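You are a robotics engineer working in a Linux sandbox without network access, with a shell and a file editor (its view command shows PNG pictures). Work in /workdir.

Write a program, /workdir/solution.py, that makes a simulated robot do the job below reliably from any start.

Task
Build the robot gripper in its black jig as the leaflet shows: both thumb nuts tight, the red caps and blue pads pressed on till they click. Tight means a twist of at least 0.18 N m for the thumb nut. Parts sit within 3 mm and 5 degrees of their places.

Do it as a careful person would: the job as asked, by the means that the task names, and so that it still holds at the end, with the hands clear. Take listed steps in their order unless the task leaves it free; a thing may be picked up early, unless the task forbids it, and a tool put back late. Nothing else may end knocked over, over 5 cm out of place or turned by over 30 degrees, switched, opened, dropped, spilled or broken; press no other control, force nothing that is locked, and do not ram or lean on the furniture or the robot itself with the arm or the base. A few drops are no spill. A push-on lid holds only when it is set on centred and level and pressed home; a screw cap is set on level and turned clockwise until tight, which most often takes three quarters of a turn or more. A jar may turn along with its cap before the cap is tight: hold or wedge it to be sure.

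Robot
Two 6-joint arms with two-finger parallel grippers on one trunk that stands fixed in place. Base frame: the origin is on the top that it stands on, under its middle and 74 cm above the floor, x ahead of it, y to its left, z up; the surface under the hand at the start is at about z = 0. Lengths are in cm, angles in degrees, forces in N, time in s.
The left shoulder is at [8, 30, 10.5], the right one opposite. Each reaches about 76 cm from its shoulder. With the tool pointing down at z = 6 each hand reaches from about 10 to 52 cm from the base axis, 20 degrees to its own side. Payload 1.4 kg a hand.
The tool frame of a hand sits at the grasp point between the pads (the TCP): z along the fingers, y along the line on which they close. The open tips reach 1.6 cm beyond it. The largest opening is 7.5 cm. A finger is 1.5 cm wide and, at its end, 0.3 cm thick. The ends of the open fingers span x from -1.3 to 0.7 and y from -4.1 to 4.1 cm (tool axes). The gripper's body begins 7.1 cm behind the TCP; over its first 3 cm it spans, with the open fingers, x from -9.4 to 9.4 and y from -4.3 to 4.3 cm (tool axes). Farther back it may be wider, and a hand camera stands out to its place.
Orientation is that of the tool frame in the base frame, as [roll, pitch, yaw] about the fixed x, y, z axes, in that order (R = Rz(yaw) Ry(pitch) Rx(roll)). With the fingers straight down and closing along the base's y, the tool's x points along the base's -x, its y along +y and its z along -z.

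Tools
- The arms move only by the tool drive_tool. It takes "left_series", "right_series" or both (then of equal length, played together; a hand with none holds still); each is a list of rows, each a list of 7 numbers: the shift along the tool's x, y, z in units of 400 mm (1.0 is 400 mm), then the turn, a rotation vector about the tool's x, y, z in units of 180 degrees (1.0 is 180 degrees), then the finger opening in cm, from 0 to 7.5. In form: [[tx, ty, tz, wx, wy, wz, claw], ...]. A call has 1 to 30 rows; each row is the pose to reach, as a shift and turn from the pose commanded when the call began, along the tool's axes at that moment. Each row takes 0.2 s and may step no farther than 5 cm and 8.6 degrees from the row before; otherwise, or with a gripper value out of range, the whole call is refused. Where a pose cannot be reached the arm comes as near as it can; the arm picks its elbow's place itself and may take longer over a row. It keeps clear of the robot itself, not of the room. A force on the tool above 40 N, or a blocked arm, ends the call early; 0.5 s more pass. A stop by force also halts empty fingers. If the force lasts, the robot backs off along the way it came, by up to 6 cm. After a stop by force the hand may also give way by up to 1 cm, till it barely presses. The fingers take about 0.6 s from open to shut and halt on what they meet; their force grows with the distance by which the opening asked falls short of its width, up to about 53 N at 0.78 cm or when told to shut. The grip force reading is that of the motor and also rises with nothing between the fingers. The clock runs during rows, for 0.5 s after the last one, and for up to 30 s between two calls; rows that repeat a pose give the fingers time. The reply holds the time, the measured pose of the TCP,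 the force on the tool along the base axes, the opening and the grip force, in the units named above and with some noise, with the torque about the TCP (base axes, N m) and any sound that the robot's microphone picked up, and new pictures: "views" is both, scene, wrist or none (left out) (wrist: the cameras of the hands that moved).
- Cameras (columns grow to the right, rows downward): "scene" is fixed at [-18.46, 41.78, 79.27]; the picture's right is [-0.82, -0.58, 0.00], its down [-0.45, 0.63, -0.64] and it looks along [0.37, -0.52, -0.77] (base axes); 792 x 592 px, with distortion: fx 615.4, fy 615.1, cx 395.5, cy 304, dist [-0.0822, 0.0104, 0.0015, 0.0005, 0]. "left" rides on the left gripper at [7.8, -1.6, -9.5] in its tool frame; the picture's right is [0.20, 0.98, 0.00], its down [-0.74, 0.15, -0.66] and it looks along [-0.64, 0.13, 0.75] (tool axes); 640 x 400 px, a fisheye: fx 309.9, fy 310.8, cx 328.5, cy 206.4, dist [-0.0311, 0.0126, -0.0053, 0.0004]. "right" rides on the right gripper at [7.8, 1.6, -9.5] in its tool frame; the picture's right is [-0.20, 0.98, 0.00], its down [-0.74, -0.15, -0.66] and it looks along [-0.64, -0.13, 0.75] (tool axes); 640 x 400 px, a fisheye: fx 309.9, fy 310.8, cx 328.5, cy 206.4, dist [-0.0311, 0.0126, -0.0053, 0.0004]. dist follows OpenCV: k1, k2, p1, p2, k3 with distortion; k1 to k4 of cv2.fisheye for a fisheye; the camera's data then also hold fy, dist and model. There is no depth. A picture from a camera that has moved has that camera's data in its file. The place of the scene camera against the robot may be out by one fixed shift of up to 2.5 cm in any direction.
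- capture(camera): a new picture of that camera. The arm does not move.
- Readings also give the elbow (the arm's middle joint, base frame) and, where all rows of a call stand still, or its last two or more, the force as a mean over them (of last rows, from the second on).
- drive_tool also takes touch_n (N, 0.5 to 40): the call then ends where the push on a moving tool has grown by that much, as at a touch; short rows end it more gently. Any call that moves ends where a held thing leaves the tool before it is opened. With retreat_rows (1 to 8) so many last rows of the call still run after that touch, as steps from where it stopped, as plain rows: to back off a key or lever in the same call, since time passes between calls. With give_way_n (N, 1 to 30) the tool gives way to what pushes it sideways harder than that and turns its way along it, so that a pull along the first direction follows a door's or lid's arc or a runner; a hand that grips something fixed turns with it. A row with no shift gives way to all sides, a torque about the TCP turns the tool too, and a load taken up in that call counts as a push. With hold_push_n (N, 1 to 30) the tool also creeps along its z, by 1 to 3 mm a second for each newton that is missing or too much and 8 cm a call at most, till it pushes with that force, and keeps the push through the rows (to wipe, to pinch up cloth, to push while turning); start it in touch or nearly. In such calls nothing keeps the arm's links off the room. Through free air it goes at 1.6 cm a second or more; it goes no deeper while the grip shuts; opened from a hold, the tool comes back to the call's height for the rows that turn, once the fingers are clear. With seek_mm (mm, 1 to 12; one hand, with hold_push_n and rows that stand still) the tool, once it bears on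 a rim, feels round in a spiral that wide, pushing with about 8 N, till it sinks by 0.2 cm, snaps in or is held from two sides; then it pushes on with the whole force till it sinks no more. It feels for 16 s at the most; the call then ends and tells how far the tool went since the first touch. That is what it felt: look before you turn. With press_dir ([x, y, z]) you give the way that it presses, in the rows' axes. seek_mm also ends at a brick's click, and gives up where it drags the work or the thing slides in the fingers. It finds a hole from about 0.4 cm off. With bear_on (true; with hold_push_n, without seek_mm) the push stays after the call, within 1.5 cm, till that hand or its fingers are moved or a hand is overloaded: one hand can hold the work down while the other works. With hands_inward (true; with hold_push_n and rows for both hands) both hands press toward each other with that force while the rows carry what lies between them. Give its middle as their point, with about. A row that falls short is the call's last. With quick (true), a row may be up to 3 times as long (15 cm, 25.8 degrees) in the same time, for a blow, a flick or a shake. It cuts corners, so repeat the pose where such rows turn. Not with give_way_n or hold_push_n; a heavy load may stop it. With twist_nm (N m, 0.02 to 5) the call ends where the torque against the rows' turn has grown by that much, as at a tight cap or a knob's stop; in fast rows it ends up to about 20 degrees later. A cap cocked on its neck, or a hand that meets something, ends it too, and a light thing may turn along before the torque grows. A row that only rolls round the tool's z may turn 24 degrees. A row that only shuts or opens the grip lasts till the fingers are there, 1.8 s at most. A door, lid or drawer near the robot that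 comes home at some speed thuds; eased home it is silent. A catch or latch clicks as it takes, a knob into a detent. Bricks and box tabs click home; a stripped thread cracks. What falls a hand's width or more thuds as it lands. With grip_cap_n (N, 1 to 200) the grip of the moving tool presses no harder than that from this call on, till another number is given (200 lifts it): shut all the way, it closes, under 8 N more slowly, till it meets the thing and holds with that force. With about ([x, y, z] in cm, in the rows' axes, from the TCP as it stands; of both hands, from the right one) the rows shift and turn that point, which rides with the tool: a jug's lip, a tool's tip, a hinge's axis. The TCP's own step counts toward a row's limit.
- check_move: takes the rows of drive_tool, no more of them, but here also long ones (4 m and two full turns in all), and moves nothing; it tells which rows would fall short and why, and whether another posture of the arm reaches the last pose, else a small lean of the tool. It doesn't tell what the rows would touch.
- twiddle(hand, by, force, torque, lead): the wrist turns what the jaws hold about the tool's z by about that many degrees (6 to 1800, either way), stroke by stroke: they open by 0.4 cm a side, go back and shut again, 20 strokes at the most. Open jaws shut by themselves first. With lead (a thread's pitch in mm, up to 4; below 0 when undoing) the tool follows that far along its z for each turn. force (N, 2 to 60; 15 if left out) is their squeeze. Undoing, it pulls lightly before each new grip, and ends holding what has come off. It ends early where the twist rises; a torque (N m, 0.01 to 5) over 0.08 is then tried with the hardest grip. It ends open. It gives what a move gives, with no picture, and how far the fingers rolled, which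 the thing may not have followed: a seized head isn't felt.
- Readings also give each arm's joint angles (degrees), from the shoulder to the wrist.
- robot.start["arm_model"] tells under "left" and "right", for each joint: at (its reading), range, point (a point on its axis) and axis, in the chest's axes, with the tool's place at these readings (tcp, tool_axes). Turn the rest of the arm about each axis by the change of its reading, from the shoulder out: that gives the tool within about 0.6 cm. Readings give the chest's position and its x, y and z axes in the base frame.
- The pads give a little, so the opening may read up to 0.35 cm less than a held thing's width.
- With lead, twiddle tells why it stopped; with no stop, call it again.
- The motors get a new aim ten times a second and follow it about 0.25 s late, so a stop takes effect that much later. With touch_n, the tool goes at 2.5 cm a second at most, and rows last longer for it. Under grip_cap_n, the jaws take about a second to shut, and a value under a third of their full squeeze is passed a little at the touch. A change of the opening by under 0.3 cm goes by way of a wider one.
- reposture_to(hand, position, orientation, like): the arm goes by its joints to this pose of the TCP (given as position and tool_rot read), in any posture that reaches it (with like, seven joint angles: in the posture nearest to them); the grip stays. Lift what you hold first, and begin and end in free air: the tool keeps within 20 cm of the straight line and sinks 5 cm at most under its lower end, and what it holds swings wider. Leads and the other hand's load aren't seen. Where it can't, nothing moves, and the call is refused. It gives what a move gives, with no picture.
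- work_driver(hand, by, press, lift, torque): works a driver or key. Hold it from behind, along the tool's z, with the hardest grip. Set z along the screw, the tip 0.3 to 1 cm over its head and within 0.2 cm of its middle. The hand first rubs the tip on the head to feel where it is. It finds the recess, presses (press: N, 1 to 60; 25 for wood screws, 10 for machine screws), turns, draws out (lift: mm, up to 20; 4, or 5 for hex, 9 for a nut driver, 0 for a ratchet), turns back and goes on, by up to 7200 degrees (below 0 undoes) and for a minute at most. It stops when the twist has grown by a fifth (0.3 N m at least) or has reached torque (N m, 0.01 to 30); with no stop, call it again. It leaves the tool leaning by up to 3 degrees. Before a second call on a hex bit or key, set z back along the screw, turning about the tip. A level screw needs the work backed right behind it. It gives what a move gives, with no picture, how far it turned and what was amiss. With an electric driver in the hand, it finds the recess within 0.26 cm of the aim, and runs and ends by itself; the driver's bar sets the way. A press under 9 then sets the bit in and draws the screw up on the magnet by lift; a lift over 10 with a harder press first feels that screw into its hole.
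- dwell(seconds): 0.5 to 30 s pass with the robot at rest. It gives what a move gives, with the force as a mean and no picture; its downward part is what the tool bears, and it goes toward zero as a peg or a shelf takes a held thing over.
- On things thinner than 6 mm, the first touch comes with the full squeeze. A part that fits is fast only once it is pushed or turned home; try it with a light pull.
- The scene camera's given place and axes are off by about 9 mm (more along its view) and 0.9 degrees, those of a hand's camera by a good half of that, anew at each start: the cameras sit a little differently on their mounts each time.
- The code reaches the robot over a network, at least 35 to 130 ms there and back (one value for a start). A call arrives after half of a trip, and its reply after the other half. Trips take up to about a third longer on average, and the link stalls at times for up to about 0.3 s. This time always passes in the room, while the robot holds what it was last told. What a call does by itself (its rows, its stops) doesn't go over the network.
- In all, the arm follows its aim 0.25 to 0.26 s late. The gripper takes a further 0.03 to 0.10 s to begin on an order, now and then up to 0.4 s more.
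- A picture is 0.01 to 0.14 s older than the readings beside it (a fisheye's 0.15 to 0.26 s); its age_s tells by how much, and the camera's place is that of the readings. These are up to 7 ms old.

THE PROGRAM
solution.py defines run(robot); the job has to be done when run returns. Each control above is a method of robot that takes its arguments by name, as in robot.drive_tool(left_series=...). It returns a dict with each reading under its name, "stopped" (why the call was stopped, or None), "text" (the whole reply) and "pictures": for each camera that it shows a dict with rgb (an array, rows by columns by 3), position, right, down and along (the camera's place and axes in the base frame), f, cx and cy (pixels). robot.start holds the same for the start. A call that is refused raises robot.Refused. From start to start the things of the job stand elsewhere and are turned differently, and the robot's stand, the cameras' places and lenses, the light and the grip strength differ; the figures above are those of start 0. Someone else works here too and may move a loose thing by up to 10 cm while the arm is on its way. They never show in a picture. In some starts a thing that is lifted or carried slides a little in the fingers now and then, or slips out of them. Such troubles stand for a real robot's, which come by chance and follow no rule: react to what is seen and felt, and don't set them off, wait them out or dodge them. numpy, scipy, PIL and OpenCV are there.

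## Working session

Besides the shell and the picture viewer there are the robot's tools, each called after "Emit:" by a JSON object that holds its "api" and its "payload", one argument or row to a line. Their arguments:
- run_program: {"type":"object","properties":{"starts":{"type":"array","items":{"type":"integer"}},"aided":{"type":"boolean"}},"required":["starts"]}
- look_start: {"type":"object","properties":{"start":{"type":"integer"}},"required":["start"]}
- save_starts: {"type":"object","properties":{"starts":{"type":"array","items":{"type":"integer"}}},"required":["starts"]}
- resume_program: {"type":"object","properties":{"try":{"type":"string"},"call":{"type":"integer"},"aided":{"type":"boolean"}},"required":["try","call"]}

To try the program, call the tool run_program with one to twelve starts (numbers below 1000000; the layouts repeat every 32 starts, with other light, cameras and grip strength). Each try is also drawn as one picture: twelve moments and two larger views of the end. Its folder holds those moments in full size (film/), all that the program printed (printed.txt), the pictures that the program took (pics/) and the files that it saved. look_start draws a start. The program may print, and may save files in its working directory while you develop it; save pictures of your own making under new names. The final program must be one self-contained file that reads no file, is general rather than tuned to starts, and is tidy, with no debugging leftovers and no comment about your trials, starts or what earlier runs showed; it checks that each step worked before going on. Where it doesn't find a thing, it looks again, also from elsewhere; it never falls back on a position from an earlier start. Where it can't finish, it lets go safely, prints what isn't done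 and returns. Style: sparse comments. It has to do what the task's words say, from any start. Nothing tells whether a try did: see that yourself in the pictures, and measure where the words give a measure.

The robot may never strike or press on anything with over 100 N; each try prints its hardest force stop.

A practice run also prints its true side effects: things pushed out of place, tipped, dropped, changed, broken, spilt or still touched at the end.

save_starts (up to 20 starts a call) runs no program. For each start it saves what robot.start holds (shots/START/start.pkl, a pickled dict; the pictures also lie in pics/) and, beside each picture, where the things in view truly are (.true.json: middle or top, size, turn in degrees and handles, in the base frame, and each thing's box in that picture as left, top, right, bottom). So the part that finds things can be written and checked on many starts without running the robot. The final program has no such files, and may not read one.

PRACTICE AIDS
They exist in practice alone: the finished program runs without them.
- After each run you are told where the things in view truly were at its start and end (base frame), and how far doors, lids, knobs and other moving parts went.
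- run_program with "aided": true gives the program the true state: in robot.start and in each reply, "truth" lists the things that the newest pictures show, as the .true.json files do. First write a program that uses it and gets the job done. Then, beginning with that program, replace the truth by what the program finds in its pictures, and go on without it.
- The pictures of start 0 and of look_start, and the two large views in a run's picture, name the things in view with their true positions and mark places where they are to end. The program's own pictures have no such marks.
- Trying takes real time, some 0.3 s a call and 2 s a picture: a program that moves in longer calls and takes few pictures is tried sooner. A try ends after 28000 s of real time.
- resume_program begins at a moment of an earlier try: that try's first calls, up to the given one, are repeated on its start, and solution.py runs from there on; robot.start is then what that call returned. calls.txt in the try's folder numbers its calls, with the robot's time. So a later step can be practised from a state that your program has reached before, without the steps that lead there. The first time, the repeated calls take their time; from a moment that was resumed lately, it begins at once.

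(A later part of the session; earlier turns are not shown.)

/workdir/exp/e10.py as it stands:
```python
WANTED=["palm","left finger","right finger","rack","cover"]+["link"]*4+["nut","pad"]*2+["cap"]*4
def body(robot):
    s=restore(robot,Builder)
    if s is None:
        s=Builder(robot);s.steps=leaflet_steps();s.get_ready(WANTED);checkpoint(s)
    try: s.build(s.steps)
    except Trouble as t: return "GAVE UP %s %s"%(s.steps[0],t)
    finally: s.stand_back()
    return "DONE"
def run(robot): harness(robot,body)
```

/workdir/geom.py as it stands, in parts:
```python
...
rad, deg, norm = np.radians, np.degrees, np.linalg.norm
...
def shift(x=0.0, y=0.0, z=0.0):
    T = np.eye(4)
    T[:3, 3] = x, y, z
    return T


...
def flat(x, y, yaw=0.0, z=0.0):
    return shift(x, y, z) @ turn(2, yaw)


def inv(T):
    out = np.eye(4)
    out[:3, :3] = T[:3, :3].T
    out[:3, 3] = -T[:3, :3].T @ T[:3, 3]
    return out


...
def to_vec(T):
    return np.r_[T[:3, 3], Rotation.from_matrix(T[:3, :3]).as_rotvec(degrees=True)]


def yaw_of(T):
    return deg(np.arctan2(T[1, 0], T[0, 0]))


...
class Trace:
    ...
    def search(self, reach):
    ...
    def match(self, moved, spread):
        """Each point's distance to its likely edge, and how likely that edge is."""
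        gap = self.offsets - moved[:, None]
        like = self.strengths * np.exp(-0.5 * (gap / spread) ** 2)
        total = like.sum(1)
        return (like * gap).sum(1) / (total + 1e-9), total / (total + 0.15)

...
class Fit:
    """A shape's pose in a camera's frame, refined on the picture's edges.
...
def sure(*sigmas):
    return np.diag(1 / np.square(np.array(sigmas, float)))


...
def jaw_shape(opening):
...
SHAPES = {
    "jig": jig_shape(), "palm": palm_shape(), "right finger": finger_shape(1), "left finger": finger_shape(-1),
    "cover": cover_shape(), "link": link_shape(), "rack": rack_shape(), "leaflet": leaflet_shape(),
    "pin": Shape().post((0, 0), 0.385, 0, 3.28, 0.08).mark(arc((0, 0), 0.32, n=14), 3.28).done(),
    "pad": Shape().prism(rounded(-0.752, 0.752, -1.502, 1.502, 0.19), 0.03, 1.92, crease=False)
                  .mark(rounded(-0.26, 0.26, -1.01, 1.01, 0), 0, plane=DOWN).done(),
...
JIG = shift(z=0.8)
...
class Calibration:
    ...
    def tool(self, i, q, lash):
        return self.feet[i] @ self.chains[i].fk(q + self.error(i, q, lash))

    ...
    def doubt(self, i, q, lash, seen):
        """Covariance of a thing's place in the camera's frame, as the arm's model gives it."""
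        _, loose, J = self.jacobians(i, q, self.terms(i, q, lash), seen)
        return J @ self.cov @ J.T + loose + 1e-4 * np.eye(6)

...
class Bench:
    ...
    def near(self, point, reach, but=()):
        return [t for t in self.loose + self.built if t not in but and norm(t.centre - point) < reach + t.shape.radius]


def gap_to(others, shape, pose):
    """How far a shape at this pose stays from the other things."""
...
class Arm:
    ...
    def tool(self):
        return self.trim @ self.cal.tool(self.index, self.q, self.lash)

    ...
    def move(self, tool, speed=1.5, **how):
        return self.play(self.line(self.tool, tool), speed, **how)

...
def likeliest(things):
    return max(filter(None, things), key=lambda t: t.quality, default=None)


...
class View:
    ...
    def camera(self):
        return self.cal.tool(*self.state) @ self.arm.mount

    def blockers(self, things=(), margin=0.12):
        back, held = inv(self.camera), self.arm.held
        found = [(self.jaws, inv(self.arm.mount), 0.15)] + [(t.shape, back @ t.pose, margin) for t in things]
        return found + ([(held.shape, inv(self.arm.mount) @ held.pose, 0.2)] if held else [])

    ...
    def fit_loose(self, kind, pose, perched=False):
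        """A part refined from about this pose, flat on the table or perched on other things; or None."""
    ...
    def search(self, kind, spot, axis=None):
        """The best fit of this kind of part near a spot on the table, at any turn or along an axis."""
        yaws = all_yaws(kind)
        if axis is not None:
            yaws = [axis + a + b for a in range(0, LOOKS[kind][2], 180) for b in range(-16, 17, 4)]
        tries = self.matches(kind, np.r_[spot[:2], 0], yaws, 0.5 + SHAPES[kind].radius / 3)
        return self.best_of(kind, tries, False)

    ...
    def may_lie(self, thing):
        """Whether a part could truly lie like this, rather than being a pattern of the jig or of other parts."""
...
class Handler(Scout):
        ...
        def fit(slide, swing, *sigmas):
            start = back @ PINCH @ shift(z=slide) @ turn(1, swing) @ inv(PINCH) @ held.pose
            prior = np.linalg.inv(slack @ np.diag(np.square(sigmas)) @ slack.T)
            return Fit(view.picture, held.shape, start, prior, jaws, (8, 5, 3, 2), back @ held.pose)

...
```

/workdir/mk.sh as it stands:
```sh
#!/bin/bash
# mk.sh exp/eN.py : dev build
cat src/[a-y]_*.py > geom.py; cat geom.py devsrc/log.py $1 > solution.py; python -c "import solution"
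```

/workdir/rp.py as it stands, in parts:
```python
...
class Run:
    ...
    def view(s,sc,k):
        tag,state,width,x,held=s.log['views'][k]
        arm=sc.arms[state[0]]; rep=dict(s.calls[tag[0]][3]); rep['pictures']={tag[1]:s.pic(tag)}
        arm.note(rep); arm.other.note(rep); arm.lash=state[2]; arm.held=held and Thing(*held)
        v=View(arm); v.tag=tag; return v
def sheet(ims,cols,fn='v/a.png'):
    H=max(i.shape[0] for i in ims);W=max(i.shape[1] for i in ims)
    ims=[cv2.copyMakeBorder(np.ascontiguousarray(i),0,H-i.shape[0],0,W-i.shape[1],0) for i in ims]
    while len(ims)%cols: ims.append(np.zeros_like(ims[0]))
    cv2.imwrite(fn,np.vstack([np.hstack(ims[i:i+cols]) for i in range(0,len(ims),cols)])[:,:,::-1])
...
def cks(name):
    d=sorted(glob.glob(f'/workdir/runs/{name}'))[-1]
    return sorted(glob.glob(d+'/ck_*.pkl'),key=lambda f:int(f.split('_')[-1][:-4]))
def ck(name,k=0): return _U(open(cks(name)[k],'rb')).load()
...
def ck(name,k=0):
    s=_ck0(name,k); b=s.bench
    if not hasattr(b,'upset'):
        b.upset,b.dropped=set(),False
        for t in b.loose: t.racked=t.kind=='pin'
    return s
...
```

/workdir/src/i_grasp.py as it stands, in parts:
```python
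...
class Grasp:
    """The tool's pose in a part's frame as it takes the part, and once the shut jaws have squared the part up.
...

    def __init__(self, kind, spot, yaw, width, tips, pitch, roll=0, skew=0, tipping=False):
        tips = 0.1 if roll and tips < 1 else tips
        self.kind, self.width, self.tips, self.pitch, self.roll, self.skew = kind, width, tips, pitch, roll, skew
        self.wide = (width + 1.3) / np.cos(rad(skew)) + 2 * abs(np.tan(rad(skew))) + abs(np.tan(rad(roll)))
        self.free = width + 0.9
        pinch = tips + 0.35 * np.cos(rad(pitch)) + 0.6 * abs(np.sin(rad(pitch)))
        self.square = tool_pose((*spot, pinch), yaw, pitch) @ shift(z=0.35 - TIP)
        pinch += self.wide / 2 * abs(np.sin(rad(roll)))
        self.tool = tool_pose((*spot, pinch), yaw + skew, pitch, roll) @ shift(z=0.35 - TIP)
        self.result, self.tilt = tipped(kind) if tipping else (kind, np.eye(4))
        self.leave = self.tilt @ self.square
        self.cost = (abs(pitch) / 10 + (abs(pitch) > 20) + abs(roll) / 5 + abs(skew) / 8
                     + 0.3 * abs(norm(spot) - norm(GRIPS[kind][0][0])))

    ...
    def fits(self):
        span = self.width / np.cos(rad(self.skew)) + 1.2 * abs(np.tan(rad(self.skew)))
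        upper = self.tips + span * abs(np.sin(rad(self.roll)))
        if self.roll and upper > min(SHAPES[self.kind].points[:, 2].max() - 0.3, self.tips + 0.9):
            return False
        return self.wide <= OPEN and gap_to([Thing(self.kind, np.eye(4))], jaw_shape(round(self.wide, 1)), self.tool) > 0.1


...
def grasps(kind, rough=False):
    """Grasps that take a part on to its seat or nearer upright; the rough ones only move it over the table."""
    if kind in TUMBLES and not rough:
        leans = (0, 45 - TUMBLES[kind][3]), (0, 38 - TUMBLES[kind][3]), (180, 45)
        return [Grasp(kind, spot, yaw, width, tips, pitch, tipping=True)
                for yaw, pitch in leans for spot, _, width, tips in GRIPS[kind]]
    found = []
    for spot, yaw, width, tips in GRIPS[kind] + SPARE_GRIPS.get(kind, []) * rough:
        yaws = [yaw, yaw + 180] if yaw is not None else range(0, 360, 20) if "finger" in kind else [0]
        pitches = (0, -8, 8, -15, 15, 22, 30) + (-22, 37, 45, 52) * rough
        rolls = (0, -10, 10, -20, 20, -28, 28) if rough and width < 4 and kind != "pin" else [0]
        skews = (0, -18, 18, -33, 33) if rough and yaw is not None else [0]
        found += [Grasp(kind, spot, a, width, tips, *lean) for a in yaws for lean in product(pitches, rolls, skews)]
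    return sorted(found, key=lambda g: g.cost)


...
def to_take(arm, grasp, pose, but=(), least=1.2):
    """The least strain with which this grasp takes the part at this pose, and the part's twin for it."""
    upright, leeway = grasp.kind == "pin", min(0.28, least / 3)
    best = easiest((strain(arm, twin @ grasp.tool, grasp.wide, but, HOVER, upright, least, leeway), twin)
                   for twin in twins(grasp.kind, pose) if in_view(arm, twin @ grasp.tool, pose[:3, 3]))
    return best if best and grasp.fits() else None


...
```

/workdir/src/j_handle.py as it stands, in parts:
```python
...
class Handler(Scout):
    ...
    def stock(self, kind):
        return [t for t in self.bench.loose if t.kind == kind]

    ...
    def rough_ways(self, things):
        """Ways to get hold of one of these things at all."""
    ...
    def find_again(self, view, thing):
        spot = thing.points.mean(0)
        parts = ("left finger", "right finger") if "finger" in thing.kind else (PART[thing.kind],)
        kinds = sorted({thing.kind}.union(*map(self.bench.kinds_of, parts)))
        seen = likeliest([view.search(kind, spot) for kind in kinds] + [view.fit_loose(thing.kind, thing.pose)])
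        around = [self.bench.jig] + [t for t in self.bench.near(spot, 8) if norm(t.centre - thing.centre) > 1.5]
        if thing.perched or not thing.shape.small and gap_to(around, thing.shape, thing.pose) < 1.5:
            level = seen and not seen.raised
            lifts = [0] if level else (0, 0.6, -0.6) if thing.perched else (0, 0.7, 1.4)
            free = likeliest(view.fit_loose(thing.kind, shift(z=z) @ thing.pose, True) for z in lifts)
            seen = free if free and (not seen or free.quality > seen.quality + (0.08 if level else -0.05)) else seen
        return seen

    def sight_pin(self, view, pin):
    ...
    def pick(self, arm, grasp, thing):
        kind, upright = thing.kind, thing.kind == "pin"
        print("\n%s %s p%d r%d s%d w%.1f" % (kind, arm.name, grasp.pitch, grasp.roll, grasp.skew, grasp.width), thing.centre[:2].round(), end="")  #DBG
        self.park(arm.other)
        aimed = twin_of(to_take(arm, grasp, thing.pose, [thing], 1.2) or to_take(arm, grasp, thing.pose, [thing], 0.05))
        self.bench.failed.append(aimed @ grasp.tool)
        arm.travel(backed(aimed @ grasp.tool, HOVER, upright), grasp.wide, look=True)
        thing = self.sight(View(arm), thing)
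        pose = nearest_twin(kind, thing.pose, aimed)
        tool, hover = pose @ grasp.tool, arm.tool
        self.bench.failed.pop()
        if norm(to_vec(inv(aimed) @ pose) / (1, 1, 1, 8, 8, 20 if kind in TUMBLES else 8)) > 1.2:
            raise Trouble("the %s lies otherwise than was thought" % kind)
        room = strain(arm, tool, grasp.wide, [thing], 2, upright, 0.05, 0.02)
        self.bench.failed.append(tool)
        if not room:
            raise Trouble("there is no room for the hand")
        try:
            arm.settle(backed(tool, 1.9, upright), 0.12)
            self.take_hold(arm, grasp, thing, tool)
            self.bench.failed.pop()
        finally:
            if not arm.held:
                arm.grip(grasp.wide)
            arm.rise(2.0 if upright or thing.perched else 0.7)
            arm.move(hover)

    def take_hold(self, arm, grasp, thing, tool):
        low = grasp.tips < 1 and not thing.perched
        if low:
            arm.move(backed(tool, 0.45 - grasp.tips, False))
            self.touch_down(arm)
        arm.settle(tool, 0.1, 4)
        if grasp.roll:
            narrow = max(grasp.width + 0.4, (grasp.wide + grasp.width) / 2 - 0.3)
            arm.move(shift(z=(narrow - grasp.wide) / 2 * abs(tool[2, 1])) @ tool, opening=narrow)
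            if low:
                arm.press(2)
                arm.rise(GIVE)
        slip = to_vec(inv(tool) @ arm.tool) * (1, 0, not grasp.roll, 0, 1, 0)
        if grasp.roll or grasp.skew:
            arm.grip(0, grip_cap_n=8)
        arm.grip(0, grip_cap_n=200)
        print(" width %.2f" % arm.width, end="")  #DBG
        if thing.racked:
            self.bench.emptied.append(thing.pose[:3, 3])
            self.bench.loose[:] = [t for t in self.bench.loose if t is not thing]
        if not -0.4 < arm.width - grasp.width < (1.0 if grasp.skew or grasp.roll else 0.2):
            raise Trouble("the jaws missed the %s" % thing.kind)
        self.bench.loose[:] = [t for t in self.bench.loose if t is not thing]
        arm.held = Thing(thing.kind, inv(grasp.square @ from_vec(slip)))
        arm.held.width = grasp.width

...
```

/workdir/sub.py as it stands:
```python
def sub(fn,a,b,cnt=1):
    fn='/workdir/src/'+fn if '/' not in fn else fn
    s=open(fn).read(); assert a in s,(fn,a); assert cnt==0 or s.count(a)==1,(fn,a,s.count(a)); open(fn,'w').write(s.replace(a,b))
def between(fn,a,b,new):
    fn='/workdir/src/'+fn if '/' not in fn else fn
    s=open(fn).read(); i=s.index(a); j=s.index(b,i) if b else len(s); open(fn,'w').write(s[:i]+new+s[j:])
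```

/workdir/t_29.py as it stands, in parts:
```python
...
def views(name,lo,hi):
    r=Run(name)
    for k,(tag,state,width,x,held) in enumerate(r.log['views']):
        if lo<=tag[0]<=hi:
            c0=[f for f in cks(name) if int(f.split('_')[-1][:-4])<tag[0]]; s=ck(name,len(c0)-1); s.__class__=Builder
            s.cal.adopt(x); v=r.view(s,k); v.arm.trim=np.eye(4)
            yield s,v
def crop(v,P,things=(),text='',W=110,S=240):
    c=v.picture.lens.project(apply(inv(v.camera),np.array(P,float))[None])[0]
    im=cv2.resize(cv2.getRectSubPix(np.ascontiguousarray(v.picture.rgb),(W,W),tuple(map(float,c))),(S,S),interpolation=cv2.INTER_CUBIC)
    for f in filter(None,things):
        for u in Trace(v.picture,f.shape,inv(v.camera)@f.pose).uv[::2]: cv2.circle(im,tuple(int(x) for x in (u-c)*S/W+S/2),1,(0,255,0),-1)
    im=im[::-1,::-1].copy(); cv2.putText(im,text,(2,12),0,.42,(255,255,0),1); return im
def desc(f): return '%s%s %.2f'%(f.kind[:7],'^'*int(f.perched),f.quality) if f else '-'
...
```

View /workdir/v/a.png

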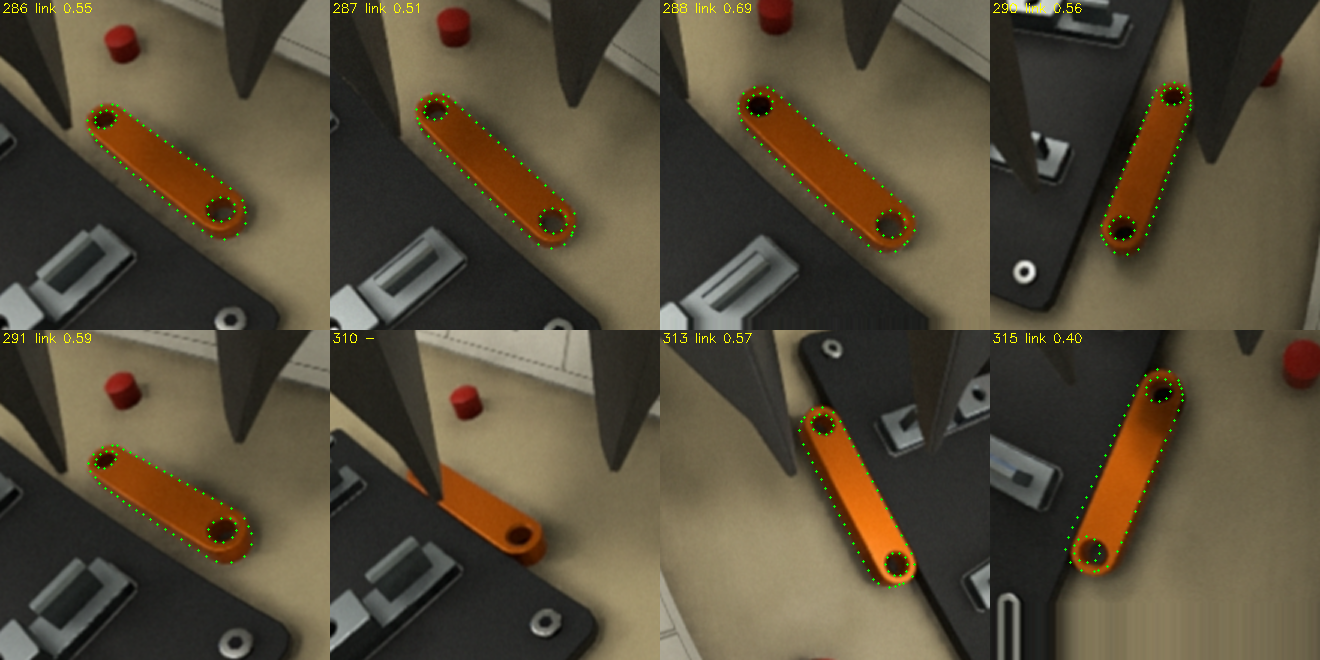

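```bash
cd /workdir && python - <<'EOF'
import glob,re
from collections import defaultdict
R=defaultdict(list)
for d in sorted(glob.glob('runs/0*')):
    n=int(d.split('start')[-1]) if d.split('start')[-1].isdigit() else None
    run=int(d[5:8])
    if n is None or run<18 or run in (23,24,27,28,29,30): continue
    try: L=open(d+'/dbg.txt').read().splitlines()
    except OSError: continue
    for l in L:
        m=re.match(r'([a-z ]+) (left|right) p(-?\d+) r(-?\d+) s(-?\d+) w([\d.]+) (\[[^\]]*\])',l)
        if m and (m[4]!='0' or m[5]!='0'):
            t=re.search('TROUBLE (.{0,40})',l)
            R[n%32].append('%d/%d %s p%s r%s s%s %s %s'%(run,n,m[1],m[3],m[4],m[5],m[7],t[1] if t else 'ok'))
for k in sorted(R):
    print(k); [print('    ',x) for x in R[k][:7]]
EOF
cat dry.py | head -70
```

```text
0
     20/224 link p0 r10 s0 [22. 20.] ok
     31/320 link p0 r10 s0 [22. 20.] ok
2
     20/226 left finger p0 r-10 s0 [-29.  19.] ok
     31/322 left finger p0 r-10 s0 [-29.  19.] ok
3
     19/3 cap p-15 r-10 s0 [-14.   3.] ok
     19/3 link p-15 r-10 s-18 [ 11. -20.] ok
     19/3 nut p22 r10 s0 [-21.   8.] ok
     19/3 pad p30 r20 s-18 [20. 18.] ok
     19/3 cap p-22 r10 s0 [16. 16.] there is no room for the hand
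     19/3 link p0 r0 s33 [35. -2.] ok
     19/3 left finger p15 r10 s18 [-35.  12.] ok
5
     20/229 right finger p0 r10 s0 [-34.  23.] ok
     25/261 right finger p0 r10 s0 [-34.  23.] ok
     31/325 right finger p0 r10 s0 [-34.  23.] ok
7
     25/263 link p0 r0 s33 [  3. -21.] ok
     25/263 pad p45 r28 s0 [25. 27.] ok
     31/327 link p0 r0 s33 [  3. -21.] ok
     31/327 pad p45 r28 s0 [26. 27.] ok
9
     19/9 cap p15 r-20 s0 [-7. 14.] ok
     19/9 link p-22 r10 s33 [16. -9.] the link is not where it was
     19/9 nut p8 r-20 s0 [-24.  -3.] ok
     19/9 pad p37 r10 s-18 [ 10. -14.] ok
     19/9 cap p0 r-10 s0 [-14.   9.] ok
     19/9 link p-15 r10 s33 [ 20. -13.] ok
     19/9 left finger p30 r-20 s0 [-31.  16.] ok
10
     18/10 link p8 r10 s0 [39. 15.] ok
     18/10 cover p-8 r0 s18 [-46.   4.] no clear way for the left arm
     18/10 cover p22 r0 s18 [-46.   4.] ok
     31/330 link p8 r10 s0 [39. 15.] ok
     31/330 cover p-8 r0 s18 [-46.   4.] ok
11
     25/267 cover p8 r0 s18 [-24. -28.] ok
     31/331 cover p0 r0 s18 [-24. -28.] ok
13
     18/13 cap p0 r20 s0 [26. 28.] the cap is not where it was
     18/13 cap p8 r20 s0 [26. 28.] the cap is not where it was
     18/13 cap p30 r20 s0 [26. 28.] the jaws missed the cap
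     18/13 cap p15 r20 s0 [26. 28.] the cap is not where it was TROUBLE no c
     19/13 cap p15 r20 s0 [26. 28.] there is no room for the hand
     19/13 cap p-15 r-20 s0 [ 25. -19.] ok
     19/13 link p37 r10 s0 [28. -4.] ok
15
     32/335 pad p0 r10 s0 [25. 21.] ok
17
     18/17 link p0 r0 s18 [  4. -16.] ok
     25/273 link p0 r0 s18 [  4. -16.] ok
     32/337 link p0 r0 s18 [  4. -16.] ok
18
     18/18 cap p-15 r10 s0 [ 13. -22.] ok
     32/338 cap p-8 r10 s0 [ 13. -22.] ok
19
     18/19 cap p-8 r10 s0 [  2. -21.] ok
     32/339 cap p-8 r10 s0 [  2. -21.] ok
20
     20/244 pad p-15 r-10 s0 [ 20. -20.] ok
     32/340 pad p0 r20 s0 [ 20. -20.] ok
22
     18/22 link p8 r10 s-33 [ 3. 12.] the jaws missed the link
     18/22 link p8 r10 s-33 [ 2. 12.] there is no room for the hand
     18/22 link p8 r10 s-33 [ 2. 12.] ok
     32/342 link p8 r10 s-33 [ 2. 12.] the link lies otherwise than was thought
     32/342 link p-8 r10 s-33 [ 2. 12.] there is no room for the hand
     32/342 link p-8 r10 s-33 [ 2. 12.] there is no room for the hand TROUBLE th
     32/342 link p0 r10 s33 [ 3. 12.] the link lies otherwise than was thought
23
     19/23 cap p30 r10 s0 [14.  9.] ok
     19/23 link p-8 r10 s18 [37. -5.] ok
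     19/23 nut p22 r20 s0 [-9. 13.] ok
     19/23 pad p-15 r10 s18 [  9. -19.] ok
     19/23 cap p0 r-10 s0 [19.  8.] ok
     19/23 link p22 r-10 s18 [29. 21.] ok
     19/23 left finger p-22 r20 s-18 [-20.   3.] ok
24
     20/248 link p0 r-10 s0 [32. 26.] ok
     20/248 nut p0 r10 s0 [-46.  17.] ok
26
     18/26 link p0 r10 s0 [  7. -19.] ok
29
     25/285 cap p0 r20 s0 [26. 28.] ok
30
     25/286 right finger p0 r10 s0 [-29.  24.] ok
31
     25/287 pad p0 r10 s0 [18. 22.] ok
# planning dry run on stored maps: perfect arm, perfect sight
import os; os.environ['OPENBLAS_NUM_THREADS']='1'
from t_why import *
import geom, io, contextlib, traceback
geom.checkpoint=lambda *a:None
class Rob:
    class Refused(Exception): pass
    def __init__(s,b):
        s.b=b; s.rows=s.calls=s.pics=0; s.state={'stopped':None,'text':'','time':0}
        for a in b.arms: s.set(a.name,a.reading,a.width)
        s.start=s.state; s.next_width=None
    def set(s,h,T,w): s.state={**s.state,h+'_position':list(T[:3,3]),h+'_tool_rot':list(Rotation.from_matrix(T[:3,:3]).as_euler('xyz',degrees=True)),h+'_grip_width':w,h+'_torque':[0,0,.4],'stopped':None}
    def drive_tool(s,views=None,**kw):
        s.calls+=1; s.pics+=views=='wrist'
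        for h in ('left','right'):
            if h+'_series' in kw:
                R=np.array(kw[h+'_series']);s.rows+=len(R);P=[np.eye(4)]+[from_vec(r[:6]*(40,40,40,180,180,180)) for r in R]
                d=np.array([to_vec(inv(a)@b) for a,b in zip(P,P[1:])]);assert norm(d[:,:3],axis=1).max()<5 and norm(d[:,3:],axis=1).max()<8.6,d
                T=read_pose(s.state,h)@P[-1]
                if 'hold_push_n' in kw: T=T@shift(*np.array(kw['press_dir'])*s.sink)
                s.set(h,T,R[-1,6] or s.next_width)
        if 'twist_nm' in kw: return {**s.state,'stopped':'twist'}
        return s.state
class V:
    def __init__(s,arm): s.arm=arm
    def find_parts(s): pass
    def find_fallen(s,*a): pass
geom.View=V
class Dry(Builder):
    def sight(s,view,thing): return thing
    def feel_held(s,view,m=0): s.robot.sink=0; return 0
    def sight_jig(s,view,o=()): pass
    def inspect(s,view,thing): return True
    def take_hold(s,arm,grasp,thing,tool): s.robot.next_width=grasp.width; s.robot.sink=.45; super().take_hold(arm,grasp,thing,tool)
    def put_down(s,*a): s.relays+=1; super().put_down(*a)
    def push_home(s,arm,tool):
        s.robot.sink=arm.tool[2,3]-tool[2,3]; arm.press(4); return True
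    def tighten(s,n):
        nut=s.part('nut',n); hands=[NutHand(a,nut) for a in s.arms]; s.spans+=[[int(h.first-h.last) for h in hands]]
        hand=max(hands,key=lambda h:min(h.first-h.last,150)-40*h.arm.resting); arm=hand.arm
        s.park(arm.other); arm.travel(hand.at(hand.first-30,1.4),hand.WIDE); s.robot.next_width=2.5; hand.screw_down(); arm.rise(2.5)
if __name__=='__main__':
  for n in map(int,sys.argv[1:]):
    s=load(n); s.__class__=Dry; s.tried=Counter(); s.robot=Rob(s); s.relays=0; s.spans=[]
    for a in s.arms: a.robot=s.robot; a.heard=''
    steps=leaflet_steps(); t=time.process_time(); f=io.StringIO()
    try:
        with contextlib.redirect_stdout(f): s.build(steps); s.stand_back()
    except Exception: print(traceback.format_exc()[-600:])
    txt=f.getvalue(); open('v/dry%d.txt'%n,'w').write(txt)
    print(n,'left',steps[:1],'relays',s.relays,'spans',s.spans,'calls',s.robot.calls,'rows',s.robot.rows,'cpu %.0f'%(time.process_time()-t),[l.split('TROUBLE')[1][:50] for l in txt.splitlines() if 'TROUBLE' in l][:4],flush=True)
```

```bash
cd /workdir && sed -n 95,253p src/c_edges.py
```

```text
    def hides(self, eye, points, grow=-0.02):
        """Which of the points this shape hides from the eye (both in its own frame)."""
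        at_eye = self.planes[:, :3] @ eye + self.planes[:, 3] - grow
        at_point = points @ self.planes[:, :3].T + self.planes[:, 3] - grow
        cross = at_eye / (at_eye - at_point + 1e-12)
        enter = np.where(at_eye > 0, np.where(at_point > 0, 2.0, cross), 0.0)
        leave = np.where((at_eye <= 0) & (at_point > 0), cross, 1.0)
        return (np.maximum.reduceat(enter, self.starts, 1) < np.minimum.reduceat(leave, self.starts, 1)).any(1)


class Picture:
    def __init__(self, picture):
        self.rgb = picture["rgb"]
        self.lens = Lens(picture)
        self.given = camera_pose(picture["position"], picture["right"], picture["along"])
        mix = np.array([[0.33, 0.45, 0.22], [0.9, -0.9, 0.0], [0.45, 0.45, -0.9]], np.float32)
        self.colour = cv2.transform(cv2.GaussianBlur(self.rgb.astype(np.float32), (0, 0), 0.6), mix)
        self.maps = None

    def edge_maps(self):
        """How much of an edge each pixel lies on or beside, for twelve directions."""
        if self.maps is None:
            scale = np.sqrt(self.colour[..., :1] / 100 + 0.2) * 8
            gx, gy = (cv2.Sobel(self.colour, -1, *d) / scale for d in ((1, 0), (0, 1)))
            xx, xy, yy = (cv2.GaussianBlur((a * b).sum(2), (0, 0), 0.8) for a, b in ((gx, gx), (gx, gy), (gy, gy)))
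            strength = np.maximum(((xx - yy) ** 2 + 4 * xy ** 2) ** 0.25 - 1.5, 0)
            strength /= strength + 4
            double = np.arctan2(2 * xy, xx - yy)
            self.maps = np.zeros((12, strength.shape[0] + 2 * PAD, strength.shape[1] + 2 * PAD), np.float32)
            for k in range(12):
                m = strength * np.maximum(np.cos(double - np.float32(k * np.pi / 6)), 0) ** 2
                self.maps[k, PAD:-PAD, PAD:-PAD] = cv2.GaussianBlur(cv2.dilate(m, np.ones((2, 2))), (0, 0), 1.0)
        return self.maps


class Trace:
    """The edges of a shape that a picture should show, and the picture's edges near them.

    `pose` and the poses of the `blockers` (shape, pose, margin) are in the camera's frame.
    """

    def __init__(self, picture, shape, pose, blockers=(), every=1):
        self.picture = picture
        eye = inv(pose)[:3, 3]
        sight = eye - shape.p
        fa, fb = (shape.na * sight).sum(1), (shape.nb * sight).sum(1)
        rim = (fa * fb < 0) & (shape.crease < 2)
        drawn = rim | (shape.crease == 1) & (fa > 0) & (fb > 0) | (shape.crease == 2) & (fb > 0)
        i = np.flatnonzero(drawn)[::every]
        self.whole = shape.weight[i].sum()
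        i = i[picture.lens.shows(picture.lens.project(apply(pose, shape.p[i])))]
        i = i[~shape.hides(eye, shape.p[i])]
        for other, place, margin in blockers:
            back = inv(place)
            i = i[~other.hides(back[:3, 3], apply(back @ pose, shape.p[i]), margin)]
        self.index, self.p, self.weight, self.rim = i, shape.p[i], shape.weight[i], rim[i]
        mark = shape.crease[i] == 2
        self.kind = np.where(self.rim | mark, shape.kind[i], ANY)
        self.uv = self.pixels(pose)
        along = picture.lens.project(apply(pose, self.p + 0.01 * shape.t[i])) - self.uv
        self.along = along / (norm(along, axis=1, keepdims=True) + 1e-9)
        self.normal = self.along[:, ::-1] * (1, -1)
        out = shape.na[i] + shape.nb[i] * ~mark[:, None]
        out = picture.lens.project(apply(pose, self.p + 0.01 * out)) - self.uv
        self.normal *= np.where((out * self.normal).sum(1) < 0, -1, 1)[:, None]
        self.ways = np.round(np.arctan2(self.normal[:, 1], self.normal[:, 0]) * 12 / np.pi).astype(int) % 12
        self.weight = self.weight * np.clip(norm(along, axis=1) * 100 * norm(sight[i], axis=1)
                                            / picture.lens.f[0], 0, 1)

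    def pixels(self, pose):
        return self.picture.lens.project(apply(pose, self.p))

    def slide(self, reach):
        """The shift in the picture that lays the outline best on edges, and its score."""
        maps = self.picture.edge_maps()
        total = np.zeros((2 * reach + 1, 2 * reach + 1), np.float32)
        for k, (u, v), w in zip(self.ways, np.round(self.uv + 0.5).astype(int) + PAD, self.weight.astype(np.float32)):
            total += w * maps[k, v - reach:v + reach + 1, u - reach:u + reach + 1]
        v, u = np.unravel_index(total.argmax(), total.shape)
        return np.array([u - reach, v - reach], float), total[v, u] / (self.weight.sum() + 1)

    def scores(self, uv):
        """How well the outline lies on edges for each set of pixels."""
        u, v = np.moveaxis(np.clip(np.round(uv + 0.5), -PAD, self.picture.lens.size).astype(int) + PAD, -1, 0)
        return self.picture.edge_maps()[self.ways, v, u] @ self.weight / (self.weight.sum() + 1)

    def profile(self, reach):
        """Edge strength at whole pixels along each normal."""
        s = np.arange(-reach - 2, reach + 3)
        at = self.uv[:, None] + s[:, None] * self.normal[:, None]
        c = sum(sample(self.picture.colour, at + k * self.along[:, None]) for k in (-1.2, 0, 1.2)) / 3
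        slope = (c[:, 3:-1] - c[:, 1:-3]) / 2
        light = c[..., 0]
        ridge = light[:, 2:-2] - np.maximum(light[:, :-4], light[:, 4:]) / 2 - (light[:, :-4] + light[:, 4:]) / 4
        kind = self.kind[:, None]
        strength = np.where(kind == ANY, norm(slope, axis=2), np.where(kind == LINE, ridge, slope[..., 0] * kind))
        return strength, np.sqrt(light[:, 2:-2] / 100 + 0.2)

    def search(self, reach):
        strength, scale = self.profile(reach + 1)
        a, b, c = strength[:, :-2], strength[:, 1:-1], strength[:, 2:]
        peak = np.where((b > a) & (b >= c), b / scale[:, 1:-1], 0)
        place = np.arange(-reach, reach + 1) + 0.5 * (a - c) / np.minimum(a - 2 * b + c, -1e-6)
        best = np.argsort(-peak, axis=1)[:, :4]
        self.offsets = np.clip(np.take_along_axis(place, best, 1), -reach - 1, reach + 1)
        peak = np.maximum(np.take_along_axis(peak, best, 1) - 1.5, 0)
        self.strengths = peak / (peak + 5) * np.sqrt(peak / (peak[:, :1] + 1e-6))
        return self

    def moved(self, pose):
        return ((self.pixels(pose) - self.uv) * self.normal).sum(1)

    def match(self, moved, spread):
        """Each point's distance to its likely edge, and how likely that edge is."""
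        gap = self.offsets - moved[:, None]
        like = self.strengths * np.exp(-0.5 * (gap / spread) ** 2)
        total = like.sum(1)
        return (like * gap).sum(1) / (total + 1e-9), total / (total + 0.15)

    def support(self, pose):
        """The share of the outline in view that lies on an edge of the picture."""
        return float(self.weight @ self.match(self.moved(pose), 0.8)[1] / (self.weight.sum() + 1e-9))


class Fit:
    """A shape's pose in a camera's frame, refined on the picture's edges.

    `prior` and `info` are inverse covariances of a small move in the shape's own frame.
    """

    def __init__(self, picture, shape, pose, prior, blockers=(), reaches=(6, 3), mean=None):
        mean = pose if mean is None else mean
        steps = np.diag([0.01, 0.01, 0.01, 0.1, 0.1, 0.1])
        self.info, self.support, self.seen, self.pose = np.zeros((6, 6)), 0.0, 0.0, pose
        for reach in reaches:
            trace = Trace(picture, shape, pose, blockers)
            self.whole = trace.whole + 1e-9
            if len(trace.p) < 6:
                return
            trace.search(reach)
            J = np.stack([trace.moved(pose @ from_vec(d)) / d.sum() for d in steps], 1)
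            for spread in np.geomspace(reach / 2, max(0.7, reach / 6), 6):
                gap, trust = trace.match(trace.moved(pose), spread)
                w = trace.weight * trust * 0.5 / max(1.0, spread)
                self.info = J.T @ (J * w[:, None])
                pull = J.T @ (w * gap) - prior @ to_vec(inv(mean) @ pose)
                pose = pose @ from_vec(np.linalg.solve(self.info + prior, pull))
        self.pose, self.support, self.seen = pose, trace.support(pose), trace.weight.sum()


def sure(*sigmas):
    return np.diag(1 / np.square(np.array(sigmas, float)))


def panned(picture, pose, uv, step):
    """The pose after a turn about the camera that moves pixel uv by step."""
    a, b = picture.lens.rays([uv, uv + step])
    return from_vec(np.r_[0, 0, 0, deg(np.cross(a, b))]) @ pose
```

```bash
cd /workdir && cat > t_32.py <<'EOF'
from t_29 import *
ims=[]
for s,v in views('032_start342',286,291):
    P=(2.5,12.6,.5)
    if norm(v.cal.tool(*v.state)[:2,3]-P[:2])>6: continue
    out=[]
    for dy in (-.2,-.1,0,.1,.2):
        b=v.fit_loose('link',flat(2.5,12.5+dy,88)); out.append('%.2f %s'%(b.fit.support,to_vec(v.camera@b.fit.pose)[[0,1,2,5]].round(2)) if b else '-')
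    print(v.tag,out)
    seen=inv(v.camera)@flat(2.5,12.5,88)
    print('   doubt',np.sqrt(np.diag(v.cal.doubt(*v.state,seen))))
    for sz in (.1,.3):
        f=max((Fit(v.picture,SHAPES['link'],seen@shift(z=z),sure(1,1,sz,.3,.3,12),v.blockers(),(5,3,2)) for z in (-.2,0,.2)),key=lambda f:f.support); print('   z free',sz,'%.2f'%f.support,to_vec(v.camera@f.pose))
    pose=inv(v.camera)@JIG
    f=Fit(v.picture,SHAPES['jig'],pose,sure(*[.3]*3,1,1,1),v.blockers(s.bench.built,.3),(6,3)); print('   jig %.2f'%f.support,to_vec(v.camera@f.pose))
    a=v.fit_loose('link',flat(2.5,12.5,88)); c=v.fit_loose('link',flat(2.5,12.6,90),True)
    ims+= [crop(v,P,[a],'%d %s'%(v.tag[0],desc(a)),W=130,S=400),crop(v,P,[c],'%d %s'%(v.tag[0],desc(c)),W=130,S=400)]
sheet(ims[:6],3)
EOF
python t_32.py
```

```text
(286, 'right') ['0.64 [ 2.39 12.44  0.01 87.71]', '0.64 [ 2.39 12.44  0.01 87.7 ]', '0.64 [ 2.39 12.44  0.01 87.7 ]', '0.64 [ 2.39 12.44  0.01 87.7 ]', '0.62 [ 2.39 12.46  0.   87.85]']
   doubt [0.07 0.07 0.05 0.12 0.15 0.13]
   z free 0.1 0.65 [ 2.34 12.48 -0.09  0.16  0.07 87.63]
   z free 0.3 0.64 [ 2.38 12.44  0.01  0.07 -0.   87.68]
   jig 0.83 [-0.05 -0.01  0.93  0.04 -0.38 -0.05]
(287, 'right') ['0.60 [ 2.45 12.42 -0.02 88.07]', '0.60 [ 2.45 12.42 -0.02 88.06]', '0.60 [ 2.45 12.42 -0.02 88.04]', '0.60 [ 2.45 12.42 -0.02 88.06]', '0.60 [ 2.45 12.42 -0.02 88.07]']
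   doubt [0.07 0.07 0.06 0.12 0.15 0.13]
   z free 0.1 0.61 [ 2.41 12.47 -0.13  0.09  0.01 87.91]
   z free 0.3 0.61 [ 2.43 12.45 -0.08  0.05 -0.02 87.95]
   jig 0.84 [-0.01 -0.03  0.9   0.02 -0.67  0.06]
(288, 'right') ['0.77 [ 2.47 12.45 -0.02 88.  ]', '0.77 [ 2.47 12.45 -0.02 88.01]', '0.77 [ 2.47 12.45 -0.02 88.01]', '0.77 [ 2.47 12.45 -0.02 87.99]', '0.77 [ 2.47 12.45 -0.02 88.01]']
   doubt [0.07 0.07 0.06 0.13 0.15 0.13]
   z free 0.1 0.77 [ 2.45 12.48 -0.1   0.02  0.02 88.04]
   z free 0.3 0.77 [ 2.46 12.46 -0.05 -0.   -0.01 88.02]
   jig 0.84 [ 0.06  0.01  0.89  0.11 -0.29 -0.02]
(290, 'right') ['0.68 [ 2.44 12.37 -0.02 88.56]', '0.68 [ 2.44 12.37 -0.02 88.56]', '0.68 [ 2.44 12.37 -0.02 88.56]', '0.68 [ 2.44 12.37 -0.02 88.57]', '-']
   doubt [0.07 0.07 0.05 0.13 0.15 0.13]
   z free 0.1 0.71 [ 2.37 12.33 -0.17  0.03  0.13 88.54]
   z free 0.3 0.71 [ 2.39 12.34 -0.14  0.01  0.11 88.55]
   jig 0.73 [ 0.   -0.01  0.82  0.08 -0.01 -0.01]
(291, 'right') ['0.67 [ 2.44 12.43 -0.   87.83]', '0.68 [ 2.44 12.43 -0.   87.83]', '0.69 [ 2.44 12.43 -0.   87.82]', '0.68 [ 2.44 12.43 -0.   87.83]', '-']
   doubt [0.07 0.07 0.05 0.12 0.16 0.13]
   z free 0.1 0.68 [ 2.44 12.43 -0.   -0.01 -0.02 87.82]
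   z free 0.3 0.69 [ 2.43 12.44 -0.02  0.01 -0.   87.83]
   jig 0.83 [ 0.   -0.01  0.89  0.   -0.37 -0.11]
```

View /workdir/v/a.png

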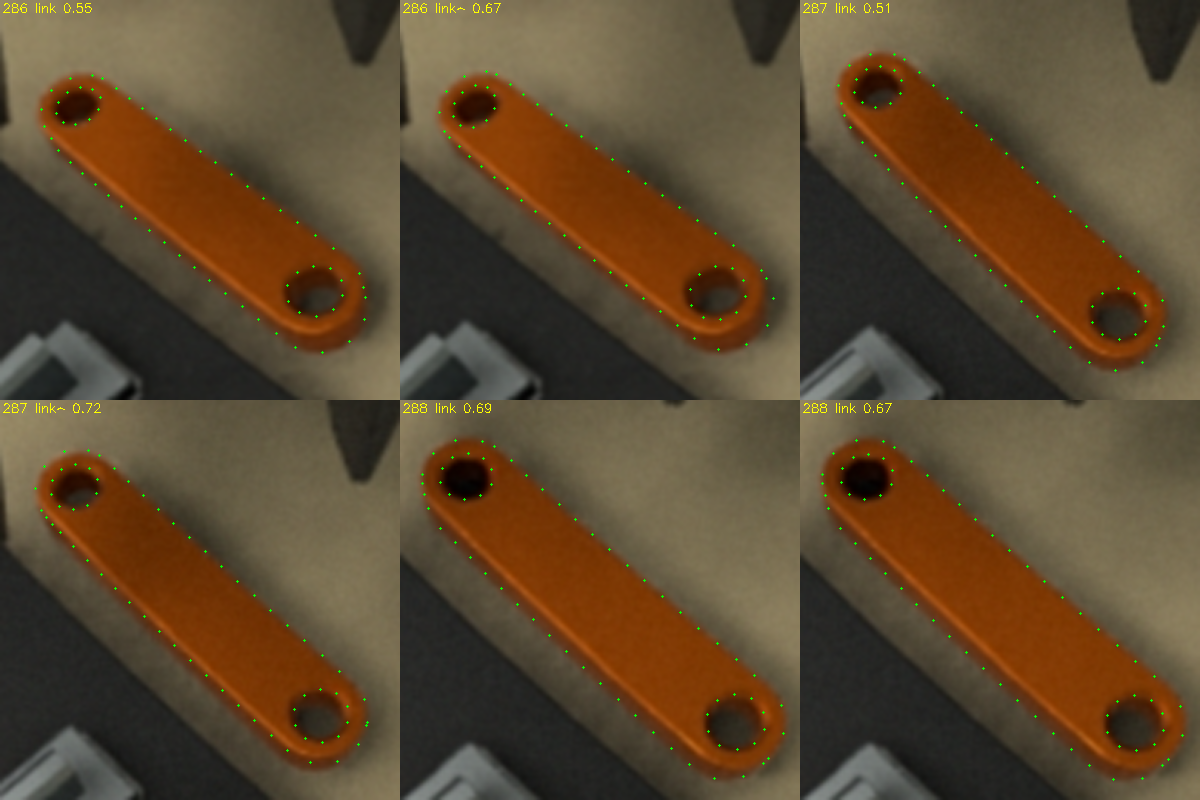

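```bash
cd /workdir && python - <<'EOF'
from sub import *
sub('j_handle.py','''            free = likeliest(view.fit_loose(thing.kind, shift(z=z) @ thing.pose, True) for z in lifts)
''','''            free = likeliest(view.fit_loose(thing.kind, shift(z=z) @ thing.pose, True) for z in lifts)
            if level and free and not (view.may_lie(free) and gap_to(around, free.shape, free.pose) < 0.4):
                return seen
''')
sub('i_grasp.py','pitch, roll=0, skew=0, tipping=False):','pitch, roll=0, skew=0, play=1.3, tipping=False):')
sub('i_grasp.py','self.wide = (width + 1.3) /','self.wide = (width + play) /')
sub('i_grasp.py','''abs(roll) / 5 + abs(skew) / 8
''','''abs(roll) / 5 + abs(skew) / 8 + (play < 1)
''')
sub('i_grasp.py','''for a in yaws for lean in product(pitches, rolls, skews)]
''','''for a in yaws for lean in product(pitches, rolls, skews)]
        found += [Grasp(kind, spot, a, width, tips, pitch, play=0.7) for a in yaws for pitch in pitches if rough]
''')
sub('j_handle.py','''"\\n%s %s p%d r%d s%d w%.1f" % (kind, arm.name, grasp.pitch, grasp.roll, grasp.skew, grasp.width)''','''"\\n%s %s p%d r%d s%d w%.1f" % (kind, arm.name, grasp.pitch, grasp.roll, grasp.skew, grasp.wide)''')
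EOF
./mk.sh exp/e10.py; cat > t_33.py <<'EOF'
from t_29 import *
s=ck('032_start342',len(cks('032_start342'))-1); s.__class__=Builder
for a in s.arms: a.trim=np.eye(4)
L=s.stock('link'); print([(t.centre,t.perched,yaw_of(t.pose)) for t in L])
t0=time.time()
for w in s.rough_ways(L)[:12]: g=w[3]; print('%.1f'%w[0],w[2].name,g.pitch,g.roll,g.skew,round(g.wide,2),g.square[:2,3])
print(time.time()-t0)
for y in (12.2,12.35,12.45):
    L[0].pose=flat(2.45,y,88)
    print(y,[('%.1f'%w[0],w[3].pitch,w[3].roll,w[3].skew,round(float(w[3].wide),2)) for w in s.rough_ways(L)[:4]])
EOF
python t_33.py
```

```text
[(array([ 2.45, 12.42,  0.49]), False, np.float64(-91.63572263850486))]
5.4 right -8 0 0 2.26 [0.   2.75]
5.4 right -8 0 0 2.26 [-0.   -2.75]
8.3 right 15 0 0 2.26 [-0.   -2.88]
8.3 right 15 0 0 2.26 [0.   2.88]
10.1 right 8 10 -33 4.89 [0.   0.15]
10.1 right 8 10 -33 4.89 [-0.   -0.15]
10.3 right 0 10 33 4.89 [0.  2.6]
10.3 right 0 10 33 4.89 [-0.  -2.6]
10.6 right -8 10 33 4.89 [0.   0.15]
10.6 right -8 10 33 4.89 [-0.   -0.15]
11.0 right 0 10 33 4.89 [-0. -0.]
11.0 right 0 10 33 4.89 [0. 0.]
5.153988838195801
12.2 [('10.0', 8, 10, -33, 4.89), ('10.0', 8, 10, -33, 4.89), ('10.1', 0, 10, 33, 4.89), ('10.1', 0, 10, 33, 4.89)]
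12.35 [('10.1', 8, 10, -33, 4.89), ('10.1', 8, 10, -33, 4.89), ('10.3', 0, 10, 33, 4.89), ('10.3', 0, 10, 33, 4.89)]
12.45 [('3.9', 0, 0, 0, 2.26), ('3.9', 0, 0, 0, 2.26), ('4.2', 0, 0, 0, 2.26), ('4.2', 0, 0, 0, 2.26)]
```

```bash
cd /workdir && python - <<'EOF'
from sub import *
sub('i_grasp.py','''        self.free = width + 0.9
''','''        self.free, self.play = width + 0.9, play
        self.narrow = max(width + 0.4, (self.wide + width) / 2 - 0.3)    # a rolled hand dips as it narrows to this
        self.dip = shift(z=(self.narrow - self.wide) / 2 * abs(np.sin(rad(roll))))
''')
sub('i_grasp.py','pitch, play=0.7)','pitch, play=0.6)')
sub('i_grasp.py','''    upright, leeway = grasp.kind == "pin", min(0.28, least / 3)
''','''    upright, leeway = grasp.kind == "pin", min(0.28, least / 3) * grasp.play / 1.3
''')
sub('i_grasp.py','''    return best if best and grasp.fits() else None
''','''    if best and grasp.roll:
        others = arm.bench.near(pose[:3, 3], 14, but) + [arm.bench.jig]
        if gap_to(others, jaw_shape(round(grasp.narrow, 1)), grasp.dip @ best[1] @ grasp.tool) < 0.02:
            return None
    return best if best and grasp.fits() else None
''')
sub('j_handle.py','''            narrow = max(grasp.width + 0.4, (grasp.wide + grasp.width) / 2 - 0.3)
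            arm.move(shift(z=(narrow - grasp.wide) / 2 * abs(tool[2, 1])) @ tool, opening=narrow)
''','''            arm.move(grasp.dip @ tool, opening=grasp.narrow)
''')
EOF
./mk.sh exp/e10.py; sed -i 's/(12.2,12.35,12.45)/(11.5,12.0,12.1,12.2,12.3,12.45)/' t_33.py; python t_33.py
```

```text
[(array([ 2.45, 12.42,  0.49]), False, np.float64(-91.63572263850486))]
3.2 right 0 0 0 2.16 [-0. -0.]
3.2 right 0 0 0 2.16 [0. 0.]
3.6 right 0 0 0 2.16 [-0.   1.3]
3.6 right 0 0 0 2.16 [ 0.  -1.3]
3.7 right 0 0 0 2.16 [0.  1.3]
3.7 right 0 0 0 2.16 [-0.  -1.3]
3.9 right 0 0 0 2.16 [-0.   2.6]
3.9 right 0 0 0 2.16 [ 0.  -2.6]
4.1 right 0 0 0 2.16 [-0.  -2.6]
4.1 right 0 0 0 2.16 [0.  2.6]
4.2 right 8 0 0 2.16 [-0.   -0.15]
4.4 right -8 0 0 2.16 [0.   0.15]
0.5695934295654297
11.5 []
12.0 []
12.1 [('16.5', -8, 0, 0, 2.16), ('16.5', -8, 0, 0, 2.16)]
12.2 [('6.3', -8, 0, 0, 2.16), ('6.3', -8, 0, 0, 2.16)]
12.3 [('4.1', 0, 0, 0, 2.16), ('4.1', 0, 0, 0, 2.16), ('4.1', 0, 0, 0, 2.16), ('4.1', 0, 0, 0, 2.16)]
12.45 [('3.2', 0, 0, 0, 2.16), ('3.2', 0, 0, 0, 2.16), ('3.5', 0, 0, 0, 2.16), ('3.5', 0, 0, 0, 2.16)]
```

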